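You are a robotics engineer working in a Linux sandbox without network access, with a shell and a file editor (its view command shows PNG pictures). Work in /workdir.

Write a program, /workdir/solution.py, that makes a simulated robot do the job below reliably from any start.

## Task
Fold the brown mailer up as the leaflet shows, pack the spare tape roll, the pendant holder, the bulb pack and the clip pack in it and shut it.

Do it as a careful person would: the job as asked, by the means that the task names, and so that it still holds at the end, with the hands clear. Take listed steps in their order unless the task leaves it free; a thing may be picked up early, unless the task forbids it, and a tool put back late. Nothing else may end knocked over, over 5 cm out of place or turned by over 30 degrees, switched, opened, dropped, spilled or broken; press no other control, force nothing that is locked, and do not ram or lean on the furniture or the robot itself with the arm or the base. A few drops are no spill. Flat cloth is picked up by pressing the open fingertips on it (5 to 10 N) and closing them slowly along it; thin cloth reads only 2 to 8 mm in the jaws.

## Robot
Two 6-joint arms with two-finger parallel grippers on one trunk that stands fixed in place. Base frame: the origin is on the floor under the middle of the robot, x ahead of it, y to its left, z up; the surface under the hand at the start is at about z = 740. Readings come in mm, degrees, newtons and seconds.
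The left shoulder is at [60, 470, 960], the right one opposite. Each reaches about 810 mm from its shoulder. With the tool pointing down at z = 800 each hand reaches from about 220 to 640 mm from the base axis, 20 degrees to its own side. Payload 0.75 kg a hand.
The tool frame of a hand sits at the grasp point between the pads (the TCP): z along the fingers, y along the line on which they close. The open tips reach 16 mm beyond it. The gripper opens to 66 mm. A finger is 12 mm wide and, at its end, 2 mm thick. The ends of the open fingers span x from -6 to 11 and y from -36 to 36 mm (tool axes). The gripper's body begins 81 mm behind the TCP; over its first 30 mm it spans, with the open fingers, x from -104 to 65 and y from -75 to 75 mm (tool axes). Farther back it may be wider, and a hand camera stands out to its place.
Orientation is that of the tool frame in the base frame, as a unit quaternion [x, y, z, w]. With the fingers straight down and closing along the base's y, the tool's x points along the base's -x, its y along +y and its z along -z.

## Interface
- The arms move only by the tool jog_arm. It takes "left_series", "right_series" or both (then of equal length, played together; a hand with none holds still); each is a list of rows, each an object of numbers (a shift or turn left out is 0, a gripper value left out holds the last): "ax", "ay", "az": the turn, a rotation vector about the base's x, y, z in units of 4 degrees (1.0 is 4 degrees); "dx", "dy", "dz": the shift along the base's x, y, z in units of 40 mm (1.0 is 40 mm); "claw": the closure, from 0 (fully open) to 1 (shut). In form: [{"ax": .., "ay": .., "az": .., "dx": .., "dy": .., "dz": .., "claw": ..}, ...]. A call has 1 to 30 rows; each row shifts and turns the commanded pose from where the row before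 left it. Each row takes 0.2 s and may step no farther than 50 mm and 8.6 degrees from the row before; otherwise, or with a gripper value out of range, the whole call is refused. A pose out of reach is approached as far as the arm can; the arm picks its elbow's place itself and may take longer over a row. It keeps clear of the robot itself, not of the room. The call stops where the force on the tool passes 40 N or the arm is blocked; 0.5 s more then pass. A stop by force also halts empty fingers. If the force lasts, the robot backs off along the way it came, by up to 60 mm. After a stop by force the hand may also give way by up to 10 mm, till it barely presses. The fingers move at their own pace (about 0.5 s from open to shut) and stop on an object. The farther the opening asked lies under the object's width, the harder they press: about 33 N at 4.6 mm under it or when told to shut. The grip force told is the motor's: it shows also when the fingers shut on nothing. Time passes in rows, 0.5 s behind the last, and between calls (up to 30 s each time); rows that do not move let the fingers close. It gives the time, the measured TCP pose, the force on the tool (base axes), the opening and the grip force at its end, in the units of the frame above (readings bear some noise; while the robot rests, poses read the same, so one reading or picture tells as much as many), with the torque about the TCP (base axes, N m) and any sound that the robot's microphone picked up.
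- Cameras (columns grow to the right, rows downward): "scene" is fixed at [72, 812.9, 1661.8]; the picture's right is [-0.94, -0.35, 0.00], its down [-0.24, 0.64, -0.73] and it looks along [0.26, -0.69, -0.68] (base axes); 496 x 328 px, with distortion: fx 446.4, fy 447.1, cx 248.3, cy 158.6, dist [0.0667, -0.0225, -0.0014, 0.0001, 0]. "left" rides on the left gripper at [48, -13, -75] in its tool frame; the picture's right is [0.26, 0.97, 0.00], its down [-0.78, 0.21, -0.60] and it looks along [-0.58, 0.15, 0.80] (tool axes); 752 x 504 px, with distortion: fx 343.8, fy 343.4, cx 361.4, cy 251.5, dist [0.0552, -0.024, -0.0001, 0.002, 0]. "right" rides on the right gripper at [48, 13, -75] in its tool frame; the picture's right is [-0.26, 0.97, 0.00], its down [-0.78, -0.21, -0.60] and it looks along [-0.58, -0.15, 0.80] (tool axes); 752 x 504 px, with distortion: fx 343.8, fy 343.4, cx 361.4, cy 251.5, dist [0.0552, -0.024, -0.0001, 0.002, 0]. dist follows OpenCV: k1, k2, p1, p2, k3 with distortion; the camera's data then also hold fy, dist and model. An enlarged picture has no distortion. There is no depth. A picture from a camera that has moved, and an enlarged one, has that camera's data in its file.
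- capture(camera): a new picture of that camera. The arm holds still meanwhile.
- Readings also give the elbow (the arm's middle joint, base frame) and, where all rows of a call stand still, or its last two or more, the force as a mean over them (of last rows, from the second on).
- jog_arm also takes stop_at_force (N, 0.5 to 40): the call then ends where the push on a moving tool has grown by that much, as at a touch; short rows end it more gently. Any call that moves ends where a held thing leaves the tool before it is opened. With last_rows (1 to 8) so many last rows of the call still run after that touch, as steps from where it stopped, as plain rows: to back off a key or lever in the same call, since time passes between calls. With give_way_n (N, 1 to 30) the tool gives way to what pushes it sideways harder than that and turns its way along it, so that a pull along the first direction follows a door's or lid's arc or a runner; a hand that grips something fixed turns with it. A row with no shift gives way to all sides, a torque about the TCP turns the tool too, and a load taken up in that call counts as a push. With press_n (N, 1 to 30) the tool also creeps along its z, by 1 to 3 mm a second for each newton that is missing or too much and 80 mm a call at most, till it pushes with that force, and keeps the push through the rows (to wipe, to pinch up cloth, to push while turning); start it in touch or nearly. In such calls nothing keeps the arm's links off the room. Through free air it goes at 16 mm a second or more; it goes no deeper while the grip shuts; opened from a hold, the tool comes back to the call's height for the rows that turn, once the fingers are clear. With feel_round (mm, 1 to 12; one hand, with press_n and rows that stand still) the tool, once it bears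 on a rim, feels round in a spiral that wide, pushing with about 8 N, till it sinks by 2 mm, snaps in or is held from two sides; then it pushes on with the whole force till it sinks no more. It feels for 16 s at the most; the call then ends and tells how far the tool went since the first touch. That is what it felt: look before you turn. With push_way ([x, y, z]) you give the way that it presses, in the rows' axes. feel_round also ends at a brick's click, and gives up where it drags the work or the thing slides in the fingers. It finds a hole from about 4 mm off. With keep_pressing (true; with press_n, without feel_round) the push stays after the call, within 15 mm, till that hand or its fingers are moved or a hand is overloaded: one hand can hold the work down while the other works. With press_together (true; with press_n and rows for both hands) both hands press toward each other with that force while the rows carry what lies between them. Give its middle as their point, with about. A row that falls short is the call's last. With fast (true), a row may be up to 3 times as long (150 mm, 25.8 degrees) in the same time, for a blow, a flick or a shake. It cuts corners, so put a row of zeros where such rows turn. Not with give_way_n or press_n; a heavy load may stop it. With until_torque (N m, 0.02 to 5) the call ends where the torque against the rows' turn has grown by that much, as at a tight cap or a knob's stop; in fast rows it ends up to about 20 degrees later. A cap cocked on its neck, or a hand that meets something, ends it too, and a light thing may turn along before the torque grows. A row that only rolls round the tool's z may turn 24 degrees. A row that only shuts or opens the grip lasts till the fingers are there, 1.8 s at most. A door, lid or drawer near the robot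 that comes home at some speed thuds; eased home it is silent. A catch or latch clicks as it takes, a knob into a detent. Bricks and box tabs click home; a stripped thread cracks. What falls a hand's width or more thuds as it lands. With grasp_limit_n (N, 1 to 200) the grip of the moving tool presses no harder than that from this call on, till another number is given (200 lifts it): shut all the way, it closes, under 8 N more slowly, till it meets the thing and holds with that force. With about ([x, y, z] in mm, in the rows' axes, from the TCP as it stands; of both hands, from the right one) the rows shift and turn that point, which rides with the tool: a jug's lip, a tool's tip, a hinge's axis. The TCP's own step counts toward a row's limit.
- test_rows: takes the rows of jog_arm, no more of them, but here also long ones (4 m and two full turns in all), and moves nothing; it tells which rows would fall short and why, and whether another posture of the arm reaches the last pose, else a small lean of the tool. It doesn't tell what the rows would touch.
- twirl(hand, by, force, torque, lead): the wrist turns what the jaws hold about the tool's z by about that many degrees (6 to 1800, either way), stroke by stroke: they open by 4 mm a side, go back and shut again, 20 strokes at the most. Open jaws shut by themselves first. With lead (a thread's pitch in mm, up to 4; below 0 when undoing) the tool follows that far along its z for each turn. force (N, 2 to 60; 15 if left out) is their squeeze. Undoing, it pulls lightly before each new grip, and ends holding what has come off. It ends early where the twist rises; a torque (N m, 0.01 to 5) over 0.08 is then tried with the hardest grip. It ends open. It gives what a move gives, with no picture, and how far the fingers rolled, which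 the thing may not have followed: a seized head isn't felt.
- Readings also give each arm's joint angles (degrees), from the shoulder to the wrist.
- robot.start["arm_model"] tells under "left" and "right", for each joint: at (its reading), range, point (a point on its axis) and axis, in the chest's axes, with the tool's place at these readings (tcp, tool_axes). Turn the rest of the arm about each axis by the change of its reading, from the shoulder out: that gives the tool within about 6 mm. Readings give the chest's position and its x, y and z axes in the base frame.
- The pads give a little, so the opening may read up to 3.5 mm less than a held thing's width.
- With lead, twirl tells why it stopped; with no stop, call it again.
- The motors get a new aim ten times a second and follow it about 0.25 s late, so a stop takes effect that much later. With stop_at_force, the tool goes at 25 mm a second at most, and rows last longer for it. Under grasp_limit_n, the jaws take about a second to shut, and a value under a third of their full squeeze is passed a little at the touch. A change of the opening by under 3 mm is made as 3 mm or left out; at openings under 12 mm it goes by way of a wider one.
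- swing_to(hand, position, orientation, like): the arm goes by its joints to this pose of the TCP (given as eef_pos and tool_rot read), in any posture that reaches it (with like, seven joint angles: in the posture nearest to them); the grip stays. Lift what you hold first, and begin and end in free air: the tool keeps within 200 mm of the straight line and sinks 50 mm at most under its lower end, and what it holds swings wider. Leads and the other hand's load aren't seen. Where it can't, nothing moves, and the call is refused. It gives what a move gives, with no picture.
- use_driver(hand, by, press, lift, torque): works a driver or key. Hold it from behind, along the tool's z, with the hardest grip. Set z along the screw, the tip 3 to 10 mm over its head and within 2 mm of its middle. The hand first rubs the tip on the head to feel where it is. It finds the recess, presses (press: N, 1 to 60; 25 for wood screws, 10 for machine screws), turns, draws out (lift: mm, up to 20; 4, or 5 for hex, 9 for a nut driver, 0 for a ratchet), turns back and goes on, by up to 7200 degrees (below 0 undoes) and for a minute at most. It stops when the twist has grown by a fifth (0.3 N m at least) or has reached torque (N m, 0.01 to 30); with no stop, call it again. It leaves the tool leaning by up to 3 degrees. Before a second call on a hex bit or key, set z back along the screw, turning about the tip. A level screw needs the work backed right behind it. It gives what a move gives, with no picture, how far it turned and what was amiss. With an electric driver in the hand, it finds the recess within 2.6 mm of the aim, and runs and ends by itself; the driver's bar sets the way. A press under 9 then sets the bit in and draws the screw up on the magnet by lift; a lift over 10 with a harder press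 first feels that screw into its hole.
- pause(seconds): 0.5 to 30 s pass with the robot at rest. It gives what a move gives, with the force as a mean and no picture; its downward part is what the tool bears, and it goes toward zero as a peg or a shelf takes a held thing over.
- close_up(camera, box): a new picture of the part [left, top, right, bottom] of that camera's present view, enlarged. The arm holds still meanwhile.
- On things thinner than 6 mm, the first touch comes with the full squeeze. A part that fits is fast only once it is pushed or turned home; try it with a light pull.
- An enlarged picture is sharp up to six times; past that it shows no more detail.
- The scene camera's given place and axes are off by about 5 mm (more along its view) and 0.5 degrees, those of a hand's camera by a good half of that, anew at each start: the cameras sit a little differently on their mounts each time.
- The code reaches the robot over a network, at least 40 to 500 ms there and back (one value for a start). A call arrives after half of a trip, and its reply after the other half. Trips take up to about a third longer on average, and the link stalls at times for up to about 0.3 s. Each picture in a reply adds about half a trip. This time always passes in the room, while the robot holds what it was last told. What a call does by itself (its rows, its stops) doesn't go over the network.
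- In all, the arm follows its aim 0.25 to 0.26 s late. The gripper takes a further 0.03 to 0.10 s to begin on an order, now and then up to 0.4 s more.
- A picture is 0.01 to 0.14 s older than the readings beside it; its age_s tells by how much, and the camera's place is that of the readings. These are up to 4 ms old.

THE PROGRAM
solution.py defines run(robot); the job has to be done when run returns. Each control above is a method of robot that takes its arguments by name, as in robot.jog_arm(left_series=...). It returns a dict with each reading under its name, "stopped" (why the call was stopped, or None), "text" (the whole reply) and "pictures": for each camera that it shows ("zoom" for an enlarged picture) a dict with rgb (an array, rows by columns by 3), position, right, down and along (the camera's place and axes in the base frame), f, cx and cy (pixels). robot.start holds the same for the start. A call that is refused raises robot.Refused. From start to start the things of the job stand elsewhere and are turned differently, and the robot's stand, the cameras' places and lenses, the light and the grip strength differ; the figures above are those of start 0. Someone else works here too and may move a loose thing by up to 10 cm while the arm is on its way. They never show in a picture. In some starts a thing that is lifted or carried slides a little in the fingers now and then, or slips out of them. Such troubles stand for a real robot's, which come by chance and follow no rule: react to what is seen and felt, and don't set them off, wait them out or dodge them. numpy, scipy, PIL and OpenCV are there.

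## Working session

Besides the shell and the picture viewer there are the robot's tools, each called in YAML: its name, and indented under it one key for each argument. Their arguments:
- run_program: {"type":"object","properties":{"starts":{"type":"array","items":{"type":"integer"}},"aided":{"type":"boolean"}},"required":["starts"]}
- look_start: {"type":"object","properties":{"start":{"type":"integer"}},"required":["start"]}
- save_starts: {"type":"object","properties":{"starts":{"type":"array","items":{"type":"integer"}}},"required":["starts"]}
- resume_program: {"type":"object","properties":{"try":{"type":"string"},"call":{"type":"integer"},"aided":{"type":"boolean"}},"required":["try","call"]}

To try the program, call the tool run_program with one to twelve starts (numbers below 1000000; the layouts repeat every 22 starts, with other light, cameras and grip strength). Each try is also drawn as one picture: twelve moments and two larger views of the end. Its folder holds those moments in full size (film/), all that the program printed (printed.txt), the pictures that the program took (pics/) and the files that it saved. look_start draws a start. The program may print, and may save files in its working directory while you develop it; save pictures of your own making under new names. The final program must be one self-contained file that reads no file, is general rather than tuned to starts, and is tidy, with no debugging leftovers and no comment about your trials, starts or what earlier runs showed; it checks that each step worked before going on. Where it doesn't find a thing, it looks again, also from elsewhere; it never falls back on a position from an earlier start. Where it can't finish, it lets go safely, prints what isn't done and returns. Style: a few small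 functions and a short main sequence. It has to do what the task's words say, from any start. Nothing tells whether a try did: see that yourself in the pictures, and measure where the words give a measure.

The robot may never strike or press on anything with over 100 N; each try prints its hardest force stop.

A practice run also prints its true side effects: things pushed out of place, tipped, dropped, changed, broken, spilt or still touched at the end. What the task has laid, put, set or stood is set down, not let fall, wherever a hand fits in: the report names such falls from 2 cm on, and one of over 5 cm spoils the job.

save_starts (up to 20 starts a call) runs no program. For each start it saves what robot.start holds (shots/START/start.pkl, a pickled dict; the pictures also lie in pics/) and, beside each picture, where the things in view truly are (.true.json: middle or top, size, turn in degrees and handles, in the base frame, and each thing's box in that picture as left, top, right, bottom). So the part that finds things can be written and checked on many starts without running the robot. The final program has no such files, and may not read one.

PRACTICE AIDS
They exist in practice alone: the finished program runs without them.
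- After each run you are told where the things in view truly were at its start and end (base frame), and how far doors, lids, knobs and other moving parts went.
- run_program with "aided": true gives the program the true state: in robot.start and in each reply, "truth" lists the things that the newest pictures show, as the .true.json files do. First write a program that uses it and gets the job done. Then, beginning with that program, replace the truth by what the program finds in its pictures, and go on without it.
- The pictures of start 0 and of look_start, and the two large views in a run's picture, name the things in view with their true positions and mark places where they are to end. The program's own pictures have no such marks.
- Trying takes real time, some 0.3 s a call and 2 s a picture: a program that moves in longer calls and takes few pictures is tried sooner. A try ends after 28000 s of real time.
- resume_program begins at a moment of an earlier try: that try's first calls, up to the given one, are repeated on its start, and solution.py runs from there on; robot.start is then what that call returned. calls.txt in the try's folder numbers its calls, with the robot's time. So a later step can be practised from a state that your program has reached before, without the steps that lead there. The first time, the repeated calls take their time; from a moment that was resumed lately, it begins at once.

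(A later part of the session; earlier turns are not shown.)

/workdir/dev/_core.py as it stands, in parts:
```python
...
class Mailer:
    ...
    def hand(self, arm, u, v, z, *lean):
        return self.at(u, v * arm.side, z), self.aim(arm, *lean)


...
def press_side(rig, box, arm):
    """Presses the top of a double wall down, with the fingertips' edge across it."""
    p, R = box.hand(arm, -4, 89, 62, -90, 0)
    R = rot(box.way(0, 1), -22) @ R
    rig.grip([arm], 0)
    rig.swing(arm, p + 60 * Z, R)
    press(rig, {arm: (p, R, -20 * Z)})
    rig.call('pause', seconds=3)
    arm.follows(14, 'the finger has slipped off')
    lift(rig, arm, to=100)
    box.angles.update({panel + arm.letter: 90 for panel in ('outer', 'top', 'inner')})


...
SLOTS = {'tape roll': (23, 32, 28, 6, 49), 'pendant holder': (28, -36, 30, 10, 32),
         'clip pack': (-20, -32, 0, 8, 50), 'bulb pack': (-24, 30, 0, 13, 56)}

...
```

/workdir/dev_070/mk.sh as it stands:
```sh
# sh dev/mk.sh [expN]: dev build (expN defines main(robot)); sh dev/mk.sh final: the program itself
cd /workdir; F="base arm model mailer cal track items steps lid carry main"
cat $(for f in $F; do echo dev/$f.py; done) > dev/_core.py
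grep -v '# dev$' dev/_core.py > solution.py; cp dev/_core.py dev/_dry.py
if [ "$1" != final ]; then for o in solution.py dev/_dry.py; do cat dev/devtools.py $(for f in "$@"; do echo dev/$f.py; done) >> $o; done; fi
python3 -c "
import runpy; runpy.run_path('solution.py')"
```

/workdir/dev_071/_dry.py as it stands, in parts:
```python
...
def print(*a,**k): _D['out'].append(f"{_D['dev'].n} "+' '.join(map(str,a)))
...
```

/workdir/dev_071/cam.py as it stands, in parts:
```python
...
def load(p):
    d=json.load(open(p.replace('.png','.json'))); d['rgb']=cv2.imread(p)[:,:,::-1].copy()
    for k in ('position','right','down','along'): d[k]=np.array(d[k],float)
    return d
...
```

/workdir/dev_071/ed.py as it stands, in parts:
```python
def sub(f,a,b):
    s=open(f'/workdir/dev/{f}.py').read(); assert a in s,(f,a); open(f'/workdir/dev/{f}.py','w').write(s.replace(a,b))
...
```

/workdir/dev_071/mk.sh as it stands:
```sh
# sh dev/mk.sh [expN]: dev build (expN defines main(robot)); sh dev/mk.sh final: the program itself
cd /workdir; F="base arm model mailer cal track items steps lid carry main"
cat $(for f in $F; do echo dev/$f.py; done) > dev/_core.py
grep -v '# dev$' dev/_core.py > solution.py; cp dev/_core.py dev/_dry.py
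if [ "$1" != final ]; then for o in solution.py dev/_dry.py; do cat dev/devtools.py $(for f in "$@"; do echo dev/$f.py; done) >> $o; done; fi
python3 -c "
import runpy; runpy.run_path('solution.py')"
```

```bash
cd /workdir && sed -n 1330,1700p solution.py
```

```text
def take(rig, arm, places, name, hold):
    """Goes to an item, looks again from close by and grips it; hold gives the hand's pose for the item's."""
    rig.grip([arm], 66)
    p, R = hold(places[name])
    rig.swing(arm, p - 95 * R[:, 2], R)
    for _ in range(4):
        rig.move({arm: [(p - 58 * R[:, 2], R)]})
        before, seen = places[name], find_item(rig.picture(arm.name), name)
        if seen is None:
            raise Failed(f'the {name} is not where it was')
        places[name] = seen
        p, R = hold(seen)
        if np.linalg.norm((seen - before)[:2]) < 8:
            break
    rig.move({arm: [(p - 32 * R[:, 2], R)]})
    rig.settle(arm)
    rig.move({arm: [(p, R)]}, speed=60)
    rig.grip([arm], 0, 9)
    arm.source = p, R
    carry(rig, arm, name, [(p + 12 * Z, R)])


def carry(rig, arm, name, poses, **pace):
    """Moves an item and makes sure that it is still held."""
    rig.move({arm: poses}, **pace)
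    if arm.opening < 18:
        raise Failed(f'the {name} is not in the grip')


def release(rig, arm, opening):
    arm.source = None
    rig.grip([arm], opening)


def distance(point, a, b):
    """From a point to the stretch between a and b."""
    return np.linalg.norm(a + (b - a) * np.clip((point - a) @ (b - a) / ((b - a) @ (b - a) + 1e-6), 0, 1) - point)


def put_aside(rig, places, name, x):
    """Carries an item just above the table to where it is out of the way of the folding."""
    arm = rig.left if places[name][1] > 0 else rig.right
    others, goal = [p[:2] for n, p in places.items() if n != name], np.array([x, 480. * arm.side, 0])
    while any(np.linalg.norm(goal[:2] - p) < 75 for p in others):
        goal[0] += 15

    def hold(pose):
        gap = min((p - pose[:2] for p in others), key=np.linalg.norm, default=[200, 0])
        az = pose[2] if 'pack' in name else np.degrees(np.arctan2(gap[1], gap[0])) * (np.linalg.norm(gap) < 110)
        return np.r_[pose[:2], TABLE + 7], aim((az + 90) % 180 - 90, 0)

    take(rig, arm, places, name, hold)
    p, R = hold(places[name])
    up = Z * (42 if any(distance(q, p[:2], goal[:2]) < 72 for q in others) else 12)
    down = np.r_[goal[:2], TABLE + 7]
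    carry(rig, arm, name, [(p + up, R), (down + up, aim(0, 0))])
    rig.move({arm: [(down - Z, aim(0, 0))]}, speed=40)
    release(rig, arm, 66)
    lift(rig, arm, to=100)
    places[name] = goal


def pack_item(rig, box, places, name):
    """Takes an item and sets it down in its place in the mailer."""
    arm = rig.left if places[name][1] > 0 else rig.right
    s, (u, v, lean, z, width) = arm.side, SLOTS[name]

    def heading(pose):
        natural = np.degrees(np.arctan2(pose[1] - 470 * s, pose[0] - 60)) + 60 * s
        return natural + s * (((pose[2] + 90 - natural) * s + 45) % 180 - 45) * ('pack' in name)

    over = lambda u, v, h, turn=0: (box.at(u, v, z + h), aim(box.pose[2] + turn, lean, 180))
    take(rig, arm, places, name, lambda pose: (np.r_[pose[:2], TABLE + z], aim(heading(pose), lean, 180)))
    carry(rig, arm, name, [over(u - 10, 330 * s, 14, heading(places[name]) / 2), over(u - 10, 220 * s, 20, 10 * s)])
    carry(rig, arm, name, [over(u - 10, 180 * s, 78), over(u - 10, v, 78), over(u, v, 45)])
    rig.settle(arm)
    carry(rig, arm, name, [over(u, v, 2)], speed=40)
    release(rig, arm, width + 7)
    rig.move({arm: [over(u, v, 40), over(u - 10, v, 80), over(-40, 200 * s, 110)]})


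# ---------------------------------------------------------------- the job

# where the mailer is to lie for each part of the job (x, y, turn), and how far off it may be
FLAT_PLACE = np.array([342, 30, 1]), [11, 14, 4]
FRONT_PLACE = np.array([386, 0, -1]), [11, 18, 5]
SIDE_PLACE = np.array([388, 0, 0]), [18, 22, 7]
TRAY_PLACE = np.array([379, -2, 2]), [8, 12, 3.5]


def retreat(rig):
    """Lets go of everything and takes both hands clear; one that holds the mailer for the other goes last."""
    for arm in sorted(rig.arms, key=lambda arm: arm not in rig.working):
        for step in (put_back, let_go, back_off, park):
            with suppress(Failed):
                step(rig, arm)


def observe(rig, box, *arms, **ranges):
    """Updates the model from the hands' cameras; if they show too little of it, the fixed camera helps."""
    arms = arms or rig.arms
    for look in range(3):
        if look:
            find_pose(box, [prepare(rig.picture('scene'))])
        pics = [watch(rig, arm, look) for arm in arms]
        park(rig, *arms)
        if track(box, pics, **ranges) > 100 * len(pics):
            return pics
    raise Failed('the mailer cannot be made out')


def attempt(rig, what, step):
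    """Tries a step and tells whether it went through; after a mishap the hands are taken clear."""
    try:
        step()
    except Failed as why:
        print(f'{what}: {why}')
        retreat(rig)
        return False
    return True


def until(rig, box, what, done, step, tries=3, **ranges):
    """Does a step, and again if need be, till the pictures show its result."""
    for _ in range(tries):
        if done():
            return
        attempt(rig, what, step)
        observe(rig, box, **ranges)
    if not done():
        raise Failed(what)


def find_mailer(rig):
    """Finds the flat blank and calibrates both arms on it."""
    park(rig, *rig.arms)
    for _ in range(4):
        box = find_blank(rig.picture('scene'))
        for arm in rig.arms:
            box = box or find_blank(watch(rig, arm))
        if box and all(calibrate(rig, arm, box) for arm in rig.arms):
            shift = np.mean([arm.true.err[6:8] for arm in rig.arms], 0)
            box.pose[:2] -= shift
            for arm in rig.arms:
                arm.true = Chain(arm.model, arm.chest, arm.true.err - np.r_[np.zeros(6), shift, np.zeros(5)])
            check = box.moved(0)
            observe(rig, check)
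            if np.linalg.norm(check.pose - box.pose) < 4:
                return box
    raise Failed('finding the flat mailer')


def clear_away(rig, places, name, x):
    """Puts an item aside; after a mishap it is looked for anew."""
    for _ in range(4):
        if attempt(rig, f'moving the {name}', lambda: put_aside(rig, places, name, x)):
            return
        locate(rig, places, [name])
    raise Failed(f'moving the {name}')


def clear_table(rig):
    """Moves the items out of the way, the outer ones first; gives their places."""
    places = {}
    locate(rig, places, SLOTS)
    for s in (1, -1):
        names = sorted((name for name in places if places[name][1] * s > 0), key=lambda name: places[name][0])
        for k, name in sorted(enumerate(names), key=lambda entry: -abs(places[entry[1]][1])):
            clear_away(rig, places, name, 370 + 115 * k)
    park(rig, *rig.arms)
    return places


def centre(rig, box, goal, within):
    """Slides the mailer to where the arms reach it well."""
    def slide():
        if side_done(box, rig.left):
            hold_side(rig, box, rig.left, 38, goal)
            leave_side(rig, rig.left)
        else:
            drag(rig, box, goal)

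    until(rig, box, 'sliding the mailer into place', lambda: (np.abs(box.pose - goal) < within).all(), slide, tries=12)


def lift_flap(rig, box, arm, flap):
    """Leaves the edge of an ear or an inner wall standing off the table, so that a finger can get under it."""
    u, v, az, height = {'bear': (76, 142.3, 0, 11), 'fear': (-80, 142.3, 0, 11), 'inner': (-8, 215.4, 180, 5.5)}[flap]
    flap += arm.letter
    until(rig, box, 'lifting a flap', lambda: box.on(flap, u, v * arm.side, 0)[2] > TABLE + height,
          lambda: pinch_up(rig, box, arm, u, v, az), tries=4, **{flap: (0, 36)})


def fold_wall(rig, box, wall, place):
    """Folds the back or the front wall up."""
    arm, other = rig.arms
    ranges = {wall: (0, 111), wall[0] + 'earL': (-60, 45), wall[0] + 'earR': (-60, 15)}

    def turn():
        centre(rig, box, *place)
        lift_flap(rig, box, arm, wall[0] + 'ear')
        pin(rig, box, other, *((-5, 20, -85, 35, 0) if wall == 'back' else (0, 35, 0, 10, 180)))
        turn_wall(rig, box, arm, other, wall, scoop_wall(rig, box, arm, wall))
        observe(rig, box, arm, **ranges)
        if box.angles[wall] < 50:
            raise Failed('it has not risen')

    def fold():
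        if box.angles[wall] < 50:
            turn()
        else:
            pin(rig, box, other, 0, 178, -90, 30, 0)
        crease_wall(rig, box, arm, other, wall)

    until(rig, box, f'folding the {wall} wall', lambda: box.angles[wall] > 84, fold, tries=4, **ranges)


def fold_ears(rig, box, arm, other):
    """Folds in the two ears of one side."""
    ears = {wall: wall[0] + 'ear' + arm.letter for wall in ('back', 'front')}
    left = lambda: [wall for wall, ear in ears.items() if box.angles[ear] < 66]

    def fold():
        centre(rig, box, *SIDE_PLACE)
        pin(rig, box, other, -5, 25, 0, 12, 180)
        for wall in left():
            fold_ear(rig, box, arm, wall)
        park(rig, arm)
        unpin(rig, box, other)

    until(rig, box, f'folding the {arm.name} ears', lambda: not left(), fold,
          back=(66, 105), front=(66, 105), **dict.fromkeys(ears.values(), (-60, 105)))


def square_walls(rig, box, arm, other):
    """Sets upright whichever of the two walls leans outwards."""
    leaning = lambda: [wall for wall in ('back', 'front') if box.angles[wall] < 88]

    def square():
        pin(rig, box, other, -5, 25, 0, 12, 180)
        for wall in leaning():
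            stand_wall(rig, box, arm, wall)
        park(rig, arm)
        unpin(rig, box, other)

    with suppress(Failed):
        until(rig, box, 'squaring the walls', lambda: not leaning(), square, tries=2, back=(66, 105), front=(66, 105))


def side_done(box, arm):
    outer, top, inner = (box.angles[panel + arm.letter] for panel in ('outer', 'top', 'inner'))
    return outer > 82 and outer + top + inner > 250


def fold_side(rig, box, arm, other):
    """Raises a side wall, rolls its inner wall over the ears and latches it."""
    outer, top, inner = (panel + arm.letter for panel in ('outer', 'top', 'inner'))
    ranges = {'back': (66, 99), 'front': (66, 99), outer: (0, 96), top: (0, 96), inner: (0, 99)}
    first = not side_done(box, other)

    def fold():
        flat, rolled = box.angles[outer] < 12, box.angles[outer] + box.angles[top] + box.angles[inner] > 90
        if flat:
            centre(rig, box, *SIDE_PLACE)
            lift_flap(rig, box, arm, 'inner')
        elif first and not rolled:
            square_walls(rig, box, other, arm)
        if first:
            pin(rig, box, other, -1, 25, -62, 29, -140, 14, 0)
        else:
            hold_side(rig, box, other)
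        if flat:
            scoop_side(rig, box, arm)
            observe(rig, box, arm, **ranges)
            if box.angles[outer] < 12:
                raise Failed('it has not risen')
            if first and min(box.angles['back'], box.angles['front']) < 82:
                raise Failed('a wall leans outwards')
        roll_side(rig, box, arm, (catch_side if rolled else raise_side)(rig, box, arm))
        latch_side(rig, box, arm)
        if first:
            unpin(rig, box, other)
        else:
            leave_side(rig, other)
        park(rig, other)

    until(rig, box, f'folding the {arm.name} side', lambda: side_done(box, arm), fold, tries=5, **ranges)
    for _ in range(3):
        pressed = attempt(rig, f'pressing the {arm.name} side home', lambda: press_side(rig, box, arm))
        observe(rig, box)
        if pressed:
            break


def fold_tray(rig, box):
    left, right = rig.arms
    observe(rig, box)
    centre(rig, box, *FLAT_PLACE)
    for arm in rig.arms:
        lift_flap(rig, box, arm, 'inner')
    fold_wall(rig, box, 'back', FLAT_PLACE)
    fold_wall(rig, box, 'front', FRONT_PLACE)
    fold_ears(rig, box, left, right)
    fold_ears(rig, box, right, left)
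    square_walls(rig, box, left, right)
    fold_side(rig, box, left, right)
    fold_side(rig, box, right, left)


def pack(rig, box, places, name):
    """Packs an item. One camera has to show it inside, after a mishap both; if not, it is looked for anew."""
    def step():
        if places[name][0] < 355 or abs(places[name][1]) < 400:
            put_aside(rig, places, name, 370)
        pack_item(rig, box, places, name)
        park(rig, *rig.arms)

    for _ in range(4):
        centre(rig, box, *TRAY_PLACE)
        enough = any if attempt(rig, f'packing the {name}', step) else all
        if enough(shows_inside(pic, box, name) for pic in observe(rig, box)):
            del places[name]
            return
        locate(rig, places, [name])
    raise Failed(f'packing the {name}')


def shut(rig, box):
    """Folds the tuck flap and the wings, and shuts the lid."""
    left, right = rig.arms

    def crease(arm, other, flap, least, fold):
        def step():
            centre(rig, box, *TRAY_PLACE)
            hold_side(rig, box, other, 38)
            fold(rig, box, arm)
            leave_side(rig, other)

        until(rig, box, 'folding a flap of the lid', lambda: box.angles[flap] > least, step,
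              lid=(-15, 45), **{flap: (0, 120)})

    def close():
        centre(rig, box, *TRAY_PLACE)
        pin_side(rig, box, left)
        shut_lid(rig, box, right)
        park(rig, right)
        unpin(rig, box, left, 20)

    crease(right, left, 'tuck', 45, fold_tuck)
    crease(right, left, 'wingR', 90, fold_wing)
    crease(left, right, 'wingL', 90, fold_wing)
    until(rig, box, 'shutting the lid', lambda: box.angles['lid'] > 89.5, close, tries=4, lid=(-15, 93), tuck=(30, 120))


def run(robot):
    rig = Rig(robot)
    try:
        box = find_mailer(rig)
        places = clear_table(rig)
        fold_tray(rig, box)
        for name in SLOTS:
            pack(rig, box, places, name)
        shut(rig, box)
        print('The mailer is folded, packed and shut.')
    except Failed as why:
        print(f'Not done: {why}.')
        retreat(rig)
```

```bash
cd /workdir && ls runs | tail -15 && cat dev/seat.py dev/end.py && python3 dev/end.py 071 && python3 dev/end.py 070 && python3 dev/seat.py 071
```

```text
070_start111
070_start112
070_start113
070_start114
070_start115
071_start105
071_start108
071_start112
071_start115
071_start116
071_start117
071_start118
071_start119
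071_start120
071_start121
import pickle,sys,glob
for d in sorted(glob.glob(f'/workdir/runs/{sys.argv[1]}_start*')):
    out=[];last={}
    for n,k,a,o in pickle.load(open(d+'/log.pkl','rb')):
        T={t['name'][13:]:t.get('now') for t in o.get('truth',[])}; w=[x.split(':')[0] for x in o['where']]
        for sd in('left','right'):
            v=T.get(sd+' wall top')
            if v and ('press_side' in w or sd in last) and v>70:
                if sd not in last: last[sd]=v; out.append(f'{sd[0]}{v:.0f}')
                if abs(v-last[sd])>1.4: last[sd]=v; out.append(f"{sd[0]}{v:.0f}{[x for x in w if x not in('move','grip','swing','command','settle')][-1][:3]}")
    print(d[-3:],*out)
"""last true state of a run's starts (aided runs)"""
import sys,glob,pickle,numpy as np
for d in sorted(glob.glob(f'/workdir/runs/{sys.argv[1]}_start*')):
    T={};when={}
    for n,k,a,o in pickle.load(open(d+'/log.pkl','rb')):
        for t in o.get('truth',[]): T[t['name']]=t; when[t['name']]=n
    b=T['brown mailer']; out=[d[-11:],n]
    for k in('lid','tuck flap','front wall','back wall','left lid wing','right lid wing'):
        t=T.get('brown mailer '+k); out.append(f"{k[:7]}={t['now']:.1f}@{when['brown mailer '+k]}")
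    print(*out)
    print('    ',*[f"{k[-11:-5]}{np.round(np.array(t.get('centre',t.get('top')))-[*b['centre'][:2],740]).astype(int)}@{when[k]}" for k,t in T.items() if 'mailer' not in k and any(w in k for w in('tape','pendant','bulb','clip'))])
71_start105 943 lid=91.1@942 tuck fl=88.5@942 front w=89.1@942 back wa=91.3@942 left li=96.5@943 right l=96.7@943
     e tape[21 30 11]@943 dant h[ 33 -37  19]@940 clip[-18 -32  14]@943 bulb[-24  33  18]@943
71_start108 960 lid=91.1@959 tuck fl=88.4@959 front w=89.2@959 back wa=91.2@959 left li=95.9@960 right l=95.5@960
     e tape[22 30 11]@960 dant h[ 29 -36  19]@960 bulb[-22  31  18]@960 clip[-16 -32  14]@960
71_start112 932 lid=91.4@931 tuck fl=88.1@931 front w=89.3@931 back wa=91.0@931 left li=96.9@932 right l=96.9@932
     e tape[22 32 11]@929 dant h[ 30 -36  19]@929 bulb[-23  29  18]@932 clip[-17 -32  14]@932
71_start115 945 lid=91.4@944 tuck fl=88.1@944 front w=89.3@944 back wa=90.9@944 left li=96.7@945 right l=96.8@945
     e tape[23 30 11]@942 dant h[ 31 -38  19]@942 bulb[-23  32  18]@945 clip[-18 -32  14]@945
71_start116 906 lid=91.1@905 tuck fl=88.5@905 front w=89.1@905 back wa=91.3@905 left li=96.9@906 right l=96.5@906
     e tape[25 30 11]@906 dant h[ 31 -39  19]@903 bulb[-22  33  18]@903 clip[-17 -32  14]@903
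71_start117 946 lid=91.4@945 tuck fl=88.1@945 front w=89.3@945 back wa=90.9@945 left li=96.5@944 right l=96.7@946
     e tape[21 31 11]@946 dant h[ 31 -36  19]@946 bulb[-27  31  18]@946 clip[-19 -32  14]@946
71_start118 912 lid=91.1@911 tuck fl=88.4@911 front w=89.2@911 back wa=91.2@911 left li=96.9@912 right l=96.9@912
     e tape[25 32 11]@912 dant h[ 31 -35  19]@909 bulb[-22  31  18]@912 clip[-15 -32  14]@912
71_start119 932 lid=91.1@931 tuck fl=88.5@931 front w=89.2@931 back wa=91.3@931 left li=97.4@932 right l=96.8@932
     e tape[23 33 11]@932 dant h[ 35 -33  19]@932 bulb[-24  30  18]@929 clip[-16 -32  14]@932
71_start120 903 lid=91.2@902 tuck fl=88.4@902 front w=89.2@902 back wa=91.2@902 left li=95.9@903 right l=96.0@903
     e tape[24 30 11]@903 dant h[ 30 -39  19]@903 bulb[-23  30  18]@903 clip[-20 -33  14]@903
71_start121 920 lid=91.1@919 tuck fl=88.5@919 front w=89.2@919 back wa=91.3@919 left li=96.3@920 right l=96.3@920
     e tape[23 32 11]@920 dant h[ 32 -35  19]@920 bulb[-28  27  18]@917 clip[-20 -35  14]@920
70_start100 971 lid=91.1@970 tuck fl=88.4@970 front w=89.2@970 back wa=91.2@970 left li=96.9@969 right l=96.7@971
     e tape[25 31 11]@971 dant h[ 32 -38  19]@971 bulb[-24  31  18]@971 clip[-17 -31  14]@971
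70_start101 948 lid=91.1@947 tuck fl=88.5@947 front w=89.2@947 back wa=91.3@947 left li=96.6@948 right l=96.8@948
     e tape[20 31 11]@948 dant h[ 35 -34  19]@945 bulb[-25  29  18]@948 clip[-15 -34  14]@945
70_start102 891 lid=91.2@890 tuck fl=88.4@890 front w=89.2@890 back wa=91.2@890 left li=95.9@891 right l=95.8@891
     e tape[24 31 11]@891 dant h[ 32 -36  19]@891 bulb[-22  31  18]@888 clip[-18 -33  14]@888
70_start103 954 lid=91.5@953 tuck fl=88.1@953 front w=89.4@953 back wa=90.9@953 left li=95.7@954 right l=95.7@954
     e tape[19 33 11]@951 dant h[ 33 -34  19]@954 bulb[-25  29  18]@954 clip[-14 -33  14]@954
70_start104 931 lid=91.4@930 tuck fl=88.1@930 front w=89.3@930 back wa=90.9@930 left li=96.3@931 right l=96.1@931
     e tape[24 31 11]@931 dant h[ 31 -35  19]@928 bulb[-25  31  18]@931 clip[-17 -31  14]@931
70_start107 924 lid=91.2@923 tuck fl=88.4@923 front w=89.2@923 back wa=91.2@923 left li=97.5@922 right l=97.5@924
     e tape[26 31 11]@924 dant h[ 31 -37  19]@924 bulb[-24  28  18]@921 clip[-18 -34  14]@924
70_start110 915 lid=91.5@914 tuck fl=88.1@914 front w=89.3@914 back wa=90.9@914 left li=95.8@915 right l=95.8@915
     e tape[21 31 11]@915 dant h[ 30 -36  19]@912 bulb[-28  29  18]@915 clip[-19 -34  14]@915
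70_start111 979 lid=91.2@978 tuck fl=88.4@978 front w=89.2@978 back wa=91.2@978 left li=95.6@979 right l=95.8@979
     e tape[25 29 11]@979 dant h[ 31 -35  19]@979 bulb[-24  29  18]@976 clip[-17 -34  14]@976
70_start112 1105 lid=91.1@1104 tuck fl=88.5@1104 front w=89.2@1104 back wa=91.2@1104 left li=96.9@1105 right l=96.9@1105
     e tape[11 31 11]@1102 dant h[ 16 -38  19]@1102 bulb[-30  30  18]@1105 clip[-26 -33  14]@1105
70_start113 981 lid=91.1@980 tuck fl=88.4@980 front w=89.2@980 back wa=91.2@980 left li=96.0@981 right l=95.8@981
     e tape[23 29 11]@981 dant h[ 33 -35  19]@981 bulb[-27  32  18]@978 clip[-17 -30  14]@978
70_start114 967 lid=91.1@966 tuck fl=88.5@966 front w=89.2@966 back wa=91.2@966 left li=96.4@965 right l=96.1@967
     e tape[25 30 11]@967 dant h[ 33 -38  19]@967 bulb[-23  32  18]@967 clip[-14 -31  14]@967
70_start115 933 lid=91.1@932 tuck fl=88.4@932 front w=89.2@932 back wa=91.2@932 left li=96.8@933 right l=96.5@933
     e tape[25 30 11]@930 dant h[ 30 -37  19]@930 bulb[-22  32  18]@933 clip[-17 -32  14]@933
105 l81 l92pre l90rol r80 r90pre l88lea l86lea
108 l80 l91pre l89rai l88lea r80 r90pre l86lea r88lea
112 l80 l89pre l88lat r80 r90pre l86lea r88lea
115 l81 l90pre l89rol l86lea r81 r91pre l85lea r90lea
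116 l80 l90pre r82 r91pre l88lea r89lea
117 l80 l90pre r80 r90pre l88lea r88lea
118 l80 l90pre l88rol r80 r89pre l86lea r86lea
119 l80 l91pre l89sco l87lea r80 r90pre l85fol r88lea
120 l80 l90pre l89sco l87lea r80 r91pre l85lea r89lea
121 l82 l89pre l88sco l86lea r80 r90pre l84lea r88lea
```

```bash
cd /workdir && python3 - <<'E'
import pickle,glob
for d in ['runs/071_start121','runs/071_start115','runs/070_start114']:
    T={}
    for n,k,a,o in pickle.load(open(d+'/log.pkl','rb')):
        for t in o.get('truth',[]): T[t['name']]=t
    print(d)
    print({k[13:]:t.get('now') for k,t in T.items() if 'now' in t})
print(T['brown mailer left wall top'])
print(T['brown mailer'])
E
ls runs/071_start121; cat runs/071_start121/printed.txt | head -20
```

```text
runs/071_start121
{'right front ear': 89.5, 'right outer wall': 89.5, 'right wall top': 88.3, 'right inner wall': 91.0, 'front wall': 89.2, 'right back ear': 89.5, 'back wall': 91.3, 'left inner wall': 95.5, 'right lid wing': 96.3, 'left front ear': 89.5, 'left wall top': 83.8, 'left back ear': 89.5, 'left lid wing': 96.3, 'left outer wall': 89.5, 'lid': 91.1, 'tuck flap': 88.5}
runs/071_start115
{'right back ear': 89.5, 'right outer wall': 89.5, 'right wall top': 89.6, 'right inner wall': 89.7, 'right lid wing': 96.8, 'back wall': 90.9, 'right front ear': 89.5, 'lid': 91.4, 'front wall': 89.3, 'left inner wall': 94.5, 'left front ear': 89.5, 'left wall top': 84.7, 'left outer wall': 89.5, 'left back ear': 89.5, 'left lid wing': 96.7, 'tuck flap': 88.1}
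runs/070_start114
{'right front ear': 89.5, 'right outer wall': 89.5, 'right wall top': 92.7, 'right inner wall': 86.6, 'front wall': 89.2, 'right back ear': 89.5, 'back wall': 91.2, 'right lid wing': 96.1, 'left front ear': 89.5, 'left outer wall': 89.5, 'left inner wall': 91.6, 'left wall top': 87.7, 'left back ear': 89.5, 'left lid wing': 96.4, 'lid': 91.1, 'tuck flap': 88.5}
{'name': 'brown mailer left wall top', 'centre': [382.0, 80.0, 800.0], 'moves': 'turns', 'axis': [1.0, 0.03, 0.0], 'pivot': [382.0, 83.0, 799.0], 'now': 87.7, 'shut_open': [90.0, 0.0]}
{'name': 'brown mailer', 'centre': [385.0, -11.0, 741.0], 'size': [186.0, 113.0, 3.0], 'yaw': -88.0, 'tilt': 0, 'foot_top_z': [740.0, 743.0]}
calls.txt
ck_124.pkl
ck_145.pkl
ck_163.pkl
ck_181.pkl
ck_200.pkl
ck_267.pkl
ck_288.pkl
ck_307.pkl
ck_377.pkl
ck_430.pkl
ck_451.pkl
ck_47.pkl
ck_504.pkl
ck_532.pkl
ck_589.pkl
ck_605.pkl
ck_662.pkl
ck_680.pkl
ck_701.pkl
ck_727.pkl
ck_756.pkl
ck_782.pkl
ck_809.pkl
ck_838.pkl
ck_864.pkl
ck_890.pkl
ck_920.pkl
dev.txt
film
film.png
items.pkl
log.pkl
pics
printed.txt
solution.py
sync_124.pkl
sync_145.pkl
sync_163.pkl
sync_181.pkl
sync_200.pkl
sync_235.pkl
sync_267.pkl
sync_288.pkl
sync_307.pkl
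sync_345.pkl
sync_377.pkl
sync_430.pkl
sync_451.pkl
sync_47.pkl
sync_504.pkl
sync_532.pkl
sync_556.pkl
sync_589.pkl
sync_605.pkl
sync_630.pkl
sync_662.pkl
sync_680.pkl
sync_701.pkl
sync_727.pkl
sync_756.pkl
sync_782.pkl
sync_809.pkl
sync_838.pkl
sync_864.pkl
sync_890.pkl
sync_920.pkl
920 The mailer is folded, packed and shut.
```

```bash
cd /workdir && cat dev/ed.py && python3 - <<'E'
import sys; sys.path.insert(0,'dev')
from ed import *
sub('steps',"""    \"\"\"Presses the top of a double wall down, with the fingertips' edge across it.\"\"\"
    p, R = box.hand(arm, -4, 89, 62, -90, 0)""","""    \"\"\"Presses the top of a double wall down, with the fingertips' edge across it and lower on the inside.\"\"\"
    p, R = box.hand(arm, -4, 89, 62, -90, -8)""")
sub('carry',"""'clip pack': (-20, -32, 0, 8, 50), 'bulb pack': (-24, 30, 0, 13, 56)}""","""'bulb pack': (-24, 32, 0, 15, 56), 'clip pack': (-20, -33, 0, 10, 50)}""")
E
sh dev/mk.sh && python3 dev/fake.py 2>&1 | tail -40
```

```text
def sub(f,a,b):
    s=open(f'/workdir/dev/{f}.py').read(); assert a in s,(f,a); open(f'/workdir/dev/{f}.py','w').write(s.replace(a,b))
def swap(f,name,new):
    import re
    s=open(f'/workdir/dev/{f}.py').read(); s,n=re.subn(r'^def %s\(.*?(?=\n\n\n\S|\n?\Z)'%name,lambda m:new.strip('\n'),s,flags=re.S|re.M,count=1); assert n,(f,name); open(f'/workdir/dev/{f}.py','w').write(s)
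The mailer is folded, packed and shut.
dry ok, rows 1562 sum 632170.39
  scoop_wall:977 lfinger-bearL-4 lfinger-fearL-4
  crease_wall:1024 lfinger-wingL-10 lfinger-lid-5
  crease_wall:1027 lfinger-wingL0
  drag:907 lbody-wingL-13 lrail-lid-9 lrail-wingL-9 ldummy-wingL-4 lfinger-wingL-9 lfinger-back-4 lfinger-bearL-4 rrail-wingR-1
  pin:927 rcam-lid-1 rrail-lid-1 rrail-wingR-1
  unpin:932 rcam-lid-1 rrail-lid0 rrail-wingR0 hands-2
  turn_wall:1000 lcam-wingL-3
  fold_ear:1052 lcam-fearL-2 hands-7 lcam-front-3 lfinger-front-1 lfinger-fearL-1 rcam-front-2 rcam-fearR-1
  fold_ear:1055 lfinger-bearL-3 lfinger-fearL-8 rfinger-bearR-4 rfinger-fearR-9
  roll_side:1148 hands-8 lfinger-outerL-1 lfinger-topL-1 rfinger-outerR-1 rfinger-topR-1
  latch_side:1156 hands-4
  latch_side:1157 hands-1 lfinger-outerL-1 rfinger-outerR-1
  latch_side:1159 hands-5 lfinger-outerL-8 lfinger-topL-8 lfinger-innerL-7 lfinger-fearL-5 rfinger-outerR-8 rfinger-topR-8 rfinger-innerR-7 rfinger-fearR-5
  latch_side:1160 hands-5 lfinger-outerL-8 lfinger-topL-8 lfinger-innerL-7 lfinger-fearL-5 rfinger-outerR-8 rfinger-topR-8 rfinger-innerR-7 rfinger-fearR-5
  latch_side:1161 hands-5 lfinger-fearL-1 rfinger-fearR-1
  latch_side:1164 hands-5
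  latch_side:1165 hands-5
  release:1369 lfinger-topL-2 lfinger-innerL-2 rfinger-topR-2 rfinger-innerR-2
  pack_item:1416 lfinger-topL-2 lfinger-innerL-2
  hold_side:1196 lfinger-outerL-2 lfinger-topL0 lfinger-innerL0 rfinger-outerR-2 rfinger-topR0 rfinger-innerR0
  fold_wing:1235 rfinger-lid-2 rfinger-wingR-2 lfinger-lid-2 lfinger-wingL-2
  fold_wing:1236 rfinger-lid-6 rfinger-wingR-6 lfinger-lid-6 lfinger-wingL-6
```

```bash
cd /workdir && cp solution.py /tmp/new.py && sed -i "s/'bulb pack': (-24, 32, 0, 15, 56), 'clip pack': (-20, -33, 0, 10, 50)/'bulb pack': (-24, 30, 0, 13, 56), 'clip pack': (-20, -32, 0, 8, 50)/" solution.py && python3 dev/fake.py 2>&1 | grep -E "release|pack_item|press"; cp /tmp/new.py solution.py; sed -n 1,88p dev/fake.py | grep -n -i -E "finger|margin" | head; python3 dev/scan.py 2>&1 | tail -20
```

```text
  release:1369 lfinger-topL-2 lfinger-innerL-2 rfinger-topR-2 rfinger-innerR-2
  pack_item:1416 lfinger-topL-2 lfinger-innerL-2
37:                for part,lo,hi in (('rail',(-22,-1e3,95),(22,75,122)),('cam',(20,-1e3,82),(65,30,108)),('dummy',(-104,-1e3,125),(-20,22,165)),('body',(-30,-1e3,122),(30,30,245)),('finger',(-24,op,50),(24,op+24,95))):
        (0, 0, 0)        (-8, -12, -4)    (-8, 12, 4)      (8, -12, -4)     (8, 12, 4)       (8, -12, 4)      (8, 12, -4)      (-8, -12, 4)     (-8, 12, -4)    
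drag    p34 j1:20 w520   p23 j1:17 w531   p36 j1:23 w498   p33 j1:15 w542   p37 j1:21 w508   p37 j1:18 w527   p33 j1:19 w524   p36 j1:20 w517   p23 j1:21 w513  
pinchI  p35 j1:19 w519   p20 j1:22 w503   p20 j1:18 w526   p36 j1:20 w511   p28 j1:16 w535   p28 j1:20 w515   p36 j1:17 w532   p20 j1:21 w506   p20 j1:18 w523  
pinchB  p99 j1:5 w579    p99 j1:5 w582    p99 j1:10 w561   p99 j1:4 w587    p99 j1:8 w571    p99 j1:4 w584    p99 j1:6 w579    p99 j1:5 w580    p99 j1:9 w569   
back    p34 j5:13 w537   p27 j1:10 w554   p27 j5:10 w507   p41 j1:7 w568    p32 j5:11 w521   p32 j5:13 w532   p41 j1:9 w557    p27 j5:12 w518   p27 j5:12 w543  
pinchF  p56 j1:14 w543   p51 j1:14 w545   p40 j1:16 w534   p67 j1:12 w553   p56 j1:15 w542   p56 j1:10 w563   p67 j1:17 w531   p40 j1:12 w556   p51 j1:18 w524  
front   p36 j1:21 w521   p35 j1:23 w508   p22 j1:20 w526   p36 j1:22 w517   p36 j1:18 w534   p36 j1:22 w515   p36 j1:18 w537   p22 j1:24 w506   p35 j1:20 w528  
ears    p36 j1:20 w524   p16 j3:17 w527   p16 j3:17 w528   p30 j1:18 w536   p30 j1:18 w536   p30 j1:17 w540   p30 j1:17 w540   p16 j3:14 w532   p16 j3:14 w532  
stand   p98 j1:37 w376   p74 j3:32 w388   p74 j3:32 w388   p90 j1:34 w400   p90 j1:34 w400   p90 j3:35 w386   p90 j3:35 w386   p74 j3:30 w376   p74 j3:30 w376  
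catch   p96 j1:35 w430   p84 j1:36 w419   p84 j1:34 w435   p99 j1:35 w429   p99 j1:32 w444   p99 j1:34 w427   p99 j1:35 w445   p84 j1:35 w418   p84 j1:36 w436  
side    p71 j1:29 w491   p57 j1:30 w494   p57 j1:28 w494   p71 j1:29 w502   p71 j1:27 w502   p71 j1:29 w508   p71 j1:28 w508   p57 j1:30 w500   p57 j1:29 w501  
hold    p31 j1:34 w427   p25 j1:34 w429   p23 j1:35 w420   p37 j1:33 w436   p32 j1:34 w428   p32 j1:31 w448   p37 j1:33 w438   p23 j1:32 w442   p25 j1:34 w432  
pack    p24 j1:10 w581   p30 j1:10 w569   p12 j1:9 w584    p46 j1:8 w577    p18 j1:6 w592    p18 j1:4 w585    p46 j1:3 w598    p12 j1:6 w578    p30 j1:7 w590   
tuck    p72 j3:15 w456   p48 j3:9 w428    p82 j3:20 w472   p63 j3:11 w441   p98 j3:22 w486   p98 j1:24 w474   p63 j3:8 w453    p82 j3:23 w460   p48 j3:6 w440   
wing    p99 j1:34 w456   p99 j1:34 w458   p99 j1:32 w472   p99 j1:32 w471   p99 j1:29 w487   p99 j1:31 w477   p99 j1:34 w458   p99 j1:33 w463   p99 j1:36 w445  
shut    p18 j5:27 w568   p13 j1:30 w547   p13 j5:20 w578   p28 j1:28 w558   p25 j1:21 w589   p25 j5:25 w573   p28 j1:24 w574   p13 j5:22 w562   p13 j1:26 w563  
```

```bash
cd /workdir && for d in runs/069_start* runs/07[01]_start*; do echo "$d: $(cat $d/printed.txt | tr '\n' '|' | cut -c1-300)"; done
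```

```text
runs/069_start11: 948 The mailer is folded, packed and shut.|
runs/069_start12: 950 The mailer is folded, packed and shut.|
runs/069_start13: 938 The mailer is folded, packed and shut.|
runs/069_start17: 950 The mailer is folded, packed and shut.|
runs/069_start18: 977 The mailer is folded, packed and shut.|
runs/069_start20: 944 The mailer is folded, packed and shut.|
runs/069_start21: 910 The mailer is folded, packed and shut.|
runs/069_start6: 943 The mailer is folded, packed and shut.|
runs/070_start100: 971 The mailer is folded, packed and shut.|
runs/070_start101: 948 The mailer is folded, packed and shut.|
runs/070_start102: 891 The mailer is folded, packed and shut.|
runs/070_start103: 954 The mailer is folded, packed and shut.|
runs/070_start104: 931 The mailer is folded, packed and shut.|
runs/070_start107: 924 The mailer is folded, packed and shut.|
runs/070_start110: 915 The mailer is folded, packed and shut.|
runs/070_start111: 979 The mailer is folded, packed and shut.|
runs/070_start112: 1105 The mailer is folded, packed and shut.|
runs/070_start113: 981 The mailer is folded, packed and shut.|
runs/070_start114: 967 The mailer is folded, packed and shut.|
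runs/070_start115: 933 The mailer is folded, packed and shut.|
runs/071_start105: 943 The mailer is folded, packed and shut.|
runs/071_start108: 960 The mailer is folded, packed and shut.|
runs/071_start112: 932 The mailer is folded, packed and shut.|
runs/071_start115: 945 The mailer is folded, packed and shut.|
runs/071_start116: 906 The mailer is folded, packed and shut.|
runs/071_start117: 946 The mailer is folded, packed and shut.|
runs/071_start118: 912 The mailer is folded, packed and shut.|
runs/071_start119: 932 The mailer is folded, packed and shut.|
runs/071_start120: 903 The mailer is folded, packed and shut.|
runs/071_start121: 920 The mailer is folded, packed and shut.|
```

```bash
cd /workdir && cat dev/devtools.py | head -80; for d in runs/069_start* runs/07[01]_start*; do echo "$d: $(grep -v -E '^[0-9]+ (obs|CK|sync)' $d/dev.txt | grep -i -E ': ' | grep -v -i -E 'truth|err' | tr '\n' '|' | cut -c1-200)"; done | head -40
```

```text
# ---------------------------------------------------------------- development only
import os, traceback, io, sys, pickle, builtins, time
np.set_printoptions(precision=1, suppress=True, linewidth=200)
_L = {'back wall':(56.5,0),'front wall':(-56.5,0),'left outer wall':(0,93.3),'right outer wall':(0,-93.3)}
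_N = {'back wall':'back','front wall':'front','lid':'lid','tuck flap':'tuck'}
for _s in ('left','right'):
    for _a,_b in (('outer wall','outer'),('wall top','top'),('inner wall','inner'),('back ear','bear'),('front ear','fear'),('lid wing','wing')):
        _N[f'{_s} {_a}']=_b+_s[0].upper()
_D={'out':[],'dev':None,'depth':0,'places':None,'T':{}}
def print(*a,**k): _D['out'].append(f"{_D['dev'].n} "+' '.join(map(str,a)))
class Dev:
    def __init__(s, robot):
        s.r=robot; s.start=robot.start; s.Refused=robot.Refused; s.n=0; s.truth=robot.start.get('truth',[]); s.log=[]
    def __getattr__(s,k):
        def f(**a):
            out=getattr(s.r,k)(**a); s.n+=1
            if 'truth' in out: s.truth=out['truth']; _D['T'].update({t['name']:t for t in s.truth})
            fr=[f'{f.name}:{f.lineno}' for f in traceback.extract_stack() if f.filename==main.__code__.co_filename and f.name not in('f','call','play','run','main','<lambda>','<listcomp>','<genexpr>','until','observe_')][-4:]
            rig=_D.get('rig'); tips={a.name:(*a.pose(a.goal),a.push.copy()) for a in rig.arms} if rig else None
            s.log.append((s.n,k,a,dict({x:y for x,y in out.items() if x not in('pictures','text')},where=fr,goal=tips)))
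            if out.get('stopped') and 'left the tool' not in out['stopped']: print('  !stopped',fr,out['stopped'][:70])
            if out.get('heard'): print('  !heard',fr[-2:],out['heard'])
            return out
        return f
def tpose(T):
    A=[];B=[];y0=None
    for t in T:
        n=t['name'][13:]
        if 'pivot' in t and n in _L: A.append(_L[n]);B.append(t['pivot'][:2])
        if t['name']=='brown mailer': A.append((0,0));B.append(t['centre'][:2]);y0=t['yaw']+90;c0=t['centre'][:2]
    if y0 is None: return np.zeros(3)
    A=np.array(A,float);B=np.array(B)
    return least_squares(lambda x:np.r_[(on_table(x,A)[:,:2]-B).ravel(),x[2]-y0],[*c0,y0]).x
def ckpt(rig,box):
    r=rig.robot
    pickle.dump((r.n,rig.clicks,box.__dict__,_D['places'],[{k:(v.__dict__ if isinstance(v,Chain) else v) for k,v in a.__dict__.items()} for a in rig.arms]),open(f'ck_{r.n}.pkl','wb'))
def restore(robot,path):
    n,clicks,b,places,arms=pickle.load(open(path,'rb')); rig=Rig.__new__(Rig); rig.robot=robot; rig.clicks=clicks; robot.n=n; rig.arms=[]
    for s in arms:
        a=Arm.__new__(Arm); a.source=None; a.letter='RL'[s['side']>0]; a.__dict__.update(s)
        for k in('nominal','true'): c=Chain.__new__(Chain); c.__dict__.update(s[k]); setattr(a,k,c)
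        rig.arms.append(a)
    rig.left,rig.right=rig.working=rig.arms; box=Mailer(b['pose'],b['angles']); _D.update(places=places,rig=rig,box=box); return rig,box,places
_observe,_track,_find_item,_fit_arm,_calibrate,_clear,_run,_init=observe,track,find_item,fit_arm,calibrate,clear_table,run,Rig.__init__
def _init2(s,robot): _init(s,robot); _D['rig']=s
Rig.__init__=_init2
def track(box,pics,**ranges):
    before=(box.pose.copy(),dict(box.angles)); t0=time.time(); n=_track(box,pics,**ranges); T=list(_D['T'].values())
    seen={_N[t['name'][13:]]:t['now'] for t in T if 'now' in t}; tp=tpose(T); _D['box']=box
    pickle.dump(dict(pics=[{k:v for k,v in p.items() if k not in('maps','card')} for p in pics],before=before,pose=tp,angles={**box.angles,**seen},seen=seen,ranges=ranges,est=(box.pose.copy(),dict(box.angles))),open(f"sync_{_D['dev'].n}.pkl",'wb'))
    fr=[f.name for f in traceback.extract_stack() if f.name not in('track','observe','until','<lambda>')][-1]
    show=lambda k,a: f"{k}={a:.0f}"+(f"({seen[k]:.0f})" if k in seen and abs(seen[k]-a)>2.5 else '' if k in seen else '?')
    print(fr,len(pics),n,np.round(box.pose).astype(int),'e',box.pose-tp if T else '',*[show(k,a) for k,a in box.angles.items() if k in ranges or abs(a-before[1][k])>4 or abs(a-seen.get(k,a))>4.5])
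    return n
def observe(rig,box,*arms,**ranges):
    _D['T']={}; pics=_observe(rig,box,*arms,**ranges)
    if not arms: ckpt(rig,box)
    return pics
def find_item(pic,name):
    p=_find_item(pic,name); t=[t for t in _D['dev'].truth if t['name'].endswith(name)]; t=t[0] if t else None
    _D.setdefault('items',[]).append((_D['dev'].n,name,{k:v for k,v in pic.items() if k not in('maps','card')},p,t))
    if p is not None or t: print('item',name,p,'e',np.r_[p[:2]-t['centre'][:2],((p[2]-t['yaw']+90)%180-90)*('pack' in name)] if t and p is not None else t and t['centre'])
    return p
def fit_arm(arm,views): _D['fit']=(len(views),_fit_arm(arm,views)); _D['views'+arm.name]=views; return _D['fit'][1]
def calibrate(rig,arm,box): _D['fit']=None; ok=_calibrate(rig,arm,box); print('cal',arm.name,ok,_D['fit'],arm.true.err); return ok
def clear_table(rig): _D['places']=_clear(rig); return _D['places']
def main(robot): _run(robot)
def run(robot):
    dev=_D['dev']=Dev(robot)
    try: main(dev)
    except Exception: print('CRASH',[f'{f.name}:{f.lineno}' for f in traceback.extract_tb(sys.exc_info()[2])][1:],traceback.format_exc().splitlines()[-1][:150])
    pickle.dump(dev.log,open('log.pkl','wb')); pickle.dump(_D.get('items',[]),open('items.pkl','wb')); open('dev.txt','w').write('\n'.join(_D['out'])+'\n'); builtins.print(_D['out'][-1][:150])
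runs/069_start11: 
runs/069_start12: 559 folding the left side: injected|
runs/069_start13: 
runs/069_start17: 129   !stopped ['centre:1405', 'slide:1403', 'drag:848', 'move:294'] stopped in row 1 (left hand): the force on the tool passed its limit a|129 sliding the mailer into place: a move was stopped: stopp
runs/069_start18: 626 folding the right side: injected|653 folding the right side: the side is caught|
runs/069_start20: 
runs/069_start21: 
runs/069_start6: 
runs/070_start100: 723 packing the pendant holder: injected|
runs/070_start101: 
runs/070_start102: 
runs/070_start103: 
runs/070_start104: 
runs/070_start107: 
runs/070_start110: 
runs/070_start111: 
runs/070_start112: 
runs/070_start113: 
runs/070_start114: 
runs/070_start115: 
runs/071_start105: 
runs/071_start108: 
runs/071_start112: 
runs/071_start115: 
runs/071_start116: 
runs/071_start117: 
runs/071_start118: 
runs/071_start119: 
runs/071_start120: 
runs/071_start121: 
```

```bash
cd /workdir && python3 - <<'E'
import pickle,glob,numpy as np
for d in sorted(glob.glob('runs/06[4-9]_start*')+glob.glob('runs/07[01]_start*')):
    try: log=pickle.load(open(d+'/log.pkl','rb'))
    except Exception: continue
    last={};out=[]
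    for n,k,a,o in log:
        w=[x.split(':')[0] for x in o['where']]
        for t in o.get('truth',[]):
            nm=t['name']
            if 'mailer ' in nm: continue
            c=np.array(t.get('centre',t.get('top')),float)
            if nm in last and n<128 and np.linalg.norm(c-last[nm][0])>12 and abs(abs(c[1])-480)>25 : out.append((nm[-12:],n,last[nm][1],np.round(c-last[nm][0]).tolist(),w[-2:]))
            last[nm]=(c,n)
    if out: print(d,out[:3])
E
```

```text
runs/064_start0 [('re tape roll', 83, 82, [2.0, -1.0, 12.0], ['carry', 'move']), ('bulb pack', 112, 111, [-1.0, 0.0, 12.0], ['carry', 'move']), ('clip pack', 125, 124, [0.0, 1.0, 12.0], ['carry', 'move'])]
runs/064_start2 [('ndant holder', 82, 81, [1.0, -1.0, 12.0], ['carry', 'move']), ('re tape roll', 96, 95, [2.0, -2.0, 12.0], ['carry', 'move']), ('bulb pack', 127, 126, [1.0, 0.0, 13.0], ['carry', 'move'])]
runs/064_start4 [('bulb pack', 127, 126, [0.0, 1.0, 12.0], ['carry', 'move'])]
runs/064_start5 [('bulb pack', 123, 122, [0.0, 0.0, 13.0], ['carry', 'move'])]
runs/064_start8 [('re tape roll', 64, 63, [2.0, 0.0, 13.0], ['carry', 'move']), ('clip pack', 92, 91, [1.0, 0.0, 12.0], ['carry', 'move']), ('bulb pack', 104, 103, [0.0, 1.0, 13.0], ['carry', 'move'])]
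runs/064_start9 [('re tape roll', 96, 95, [1.0, -1.0, 12.0], ['carry', 'move'])]
runs/065_start10 [('bulb pack', 91, 90, [2.0, 2.0, 14.0], ['carry', 'move']), ('clip pack', 104, 103, [0.0, 0.0, 13.0], ['carry', 'move'])]
runs/065_start2 [('re tape roll', 74, 73, [3.0, -2.0, 12.0], ['carry', 'move']), ('re tape roll', 75, 74, [7.0, 115.0, -13.0], ['carry', 'move']), ('re tape roll', 98, 97, [2.0, -1.0, 12.0], ['carry', 'move'])]
runs/065_start3 [('brown mailer', 127, 126, [13.0, 51.0, 1.0], ['drag', 'move'])]
runs/065_start4 [('bulb pack', 107, 106, [0.0, 1.0, 12.0], ['carry', 'move'])]
runs/065_start5 [('clip pack', 91, 90, [1.0, 1.0, 12.0], ['carry', 'move']), ('brown mailer', 126, 125, [12.0, 17.0, 0.0], ['drag', 'move'])]
runs/065_start8 [('re tape roll', 66, 65, [2.0, 0.0, 12.0], ['carry', 'move']), ('bulb pack', 109, 108, [2.0, 0.0, 12.0], ['carry', 'move'])]
runs/065_start9 [('re tape roll', 78, 77, [2.0, -1.0, 12.0], ['carry', 'move'])]
runs/066_start14 [('re tape roll', 64, 63, [1.0, 0.0, 12.0], ['carry', 'move'])]
runs/066_start15 [('re tape roll', 65, 64, [2.0, 0.0, 12.0], ['carry', 'move'])]
runs/066_start6 [('re tape roll', 62, 61, [3.0, 0.0, 13.0], ['carry', 'move'])]
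runs/067_start14 [('re tape roll', 65, 64, [0.0, -1.0, 12.0], ['carry', 'move']), ('bulb pack', 93, 92, [1.0, 1.0, 14.0], ['carry', 'move'])]
runs/067_start17 [('bulb pack', 88, 87, [1.0, 1.0, 12.0], ['carry', 'move'])]
runs/067_start18 [('re tape roll', 81, 80, [2.0, -1.0, 12.0], ['carry', 'move']), ('bulb pack', 93, 92, [1.0, 0.0, 14.0], ['carry', 'move'])]
runs/067_start19 [('re tape roll', 98, 97, [1.0, 0.0, 12.0], ['carry', 'move']), ('bulb pack', 126, 125, [0.0, -1.0, 12.0], ['carry', 'move'])]
runs/067_start6 [('re tape roll', 80, 79, [3.0, -2.0, 13.0], ['carry', 'move']), ('bulb pack', 109, 108, [2.0, 1.0, 12.0], ['carry', 'move'])]
runs/069_start12 [('bulb pack', 88, 87, [0.0, 1.0, 12.0], ['carry', 'move']), ('brown mailer', 125, 124, [12.0, 28.0, 0.0], ['drag', 'move'])]
runs/069_start17 [('bulb pack', 90, 89, [1.0, 0.0, 12.0], ['carry', 'move']), ('brown mailer', 125, 124, [-14.0, 50.0, 0.0], ['drag', 'move'])]
runs/069_start18 [('bulb pack', 93, 92, [1.0, 1.0, 14.0], ['carry', 'move'])]
runs/069_start20 [('re tape roll', 66, 65, [2.0, -3.0, 13.0], ['carry', 'move'])]
runs/069_start21 [('bulb pack', 95, 94, [3.0, 4.0, 14.0], ['carry', 'move'])]
runs/069_start6 [('re tape roll', 62, 61, [2.0, 0.0, 12.0], ['carry', 'move'])]
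runs/070_start100 [('bulb pack', 89, 88, [1.0, 0.0, 12.0], ['carry', 'move']), ('brown mailer', 127, 126, [11.0, 27.0, 0.0], ['drag', 'move'])]
runs/070_start101 [('re tape roll', 64, 63, [2.0, 0.0, 12.0], ['carry', 'move']), ('clip pack', 96, 95, [-1.0, -136.0, 0.0], ['carry', 'move'])]
runs/070_start102 [('re tape roll', 64, 63, [1.0, 0.0, 12.0], ['carry', 'move']), ('bulb pack', 94, 93, [1.0, 0.0, 12.0], ['carry', 'move'])]
runs/070_start103 [('clip pack', 111, 110, [-35.0, -146.0, 1.0], ['carry', 'move'])]
runs/070_start110 [('re tape roll', 63, 62, [2.0, -1.0, 13.0], ['carry', 'move']), ('bulb pack', 92, 91, [2.0, 1.0, 13.0], ['carry', 'move']), ('clip pack', 108, 107, [1.0, 0.0, 12.0], ['carry', 'move'])]
runs/070_start111 [('re tape roll', 63, 62, [2.0, -1.0, 12.0], ['carry', 'move'])]
runs/070_start112 [('re tape roll', 73, 72, [2.0, -1.0, 13.0], ['carry', 'move']), ('bulb pack', 101, 100, [2.0, 1.0, 13.0], ['carry', 'move']), ('brown mailer', 125, 124, [-17.0, 32.0, 0.0], ['drag', 'move'])]
runs/070_start113 [('re tape roll', 80, 79, [0.0, -1.0, 12.0], ['carry', 'move']), ('bulb pack', 93, 92, [1.0, 1.0, 12.0], ['carry', 'move'])]
runs/070_start114 [('bulb pack', 108, 107, [0.0, 0.0, 13.0], ['carry', 'move'])]
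runs/070_start115 [('clip pack', 92, 91, [1.0, 0.0, 12.0], ['carry', 'move']), ('bulb pack', 104, 103, [0.0, 1.0, 12.0], ['carry', 'move'])]
runs/071_start108 [('re tape roll', 64, 63, [2.0, -2.0, 12.0], ['carry', 'move'])]
runs/071_start112 [('re tape roll', 76, 75, [2.0, -2.0, 13.0], ['carry', 'move']), ('brown mailer', 126, 125, [-22.0, 35.0, 1.0], ['drag', 'move'])]
runs/071_start115 [('bulb pack', 108, 107, [1.0, 0.0, 12.0], ['carry', 'move'])]
runs/071_start116 [('re tape roll', 64, 63, [2.0, -1.0, 13.0], ['carry', 'move']), ('bulb pack', 93, 92, [1.0, 1.0, 12.0], ['carry', 'move'])]
runs/071_start117 [('clip pack', 88, 87, [1.0, 0.0, 12.0], ['carry', 'move']), ('brown mailer', 126, 125, [7.0, 72.0, 0.0], ['drag', 'move'])]
runs/071_start118 [('re tape roll', 64, 63, [2.0, -1.0, 14.0], ['carry', 'move']), ('bulb pack', 107, 106, [0.0, 1.0, 12.0], ['carry', 'move'])]
runs/071_start119 [('re tape roll', 76, 75, [2.0, -1.0, 12.0], ['carry', 'move'])]
runs/071_start120 [('bulb pack', 96, 95, [1.0, 1.0, 14.0], ['carry', 'move'])]
```

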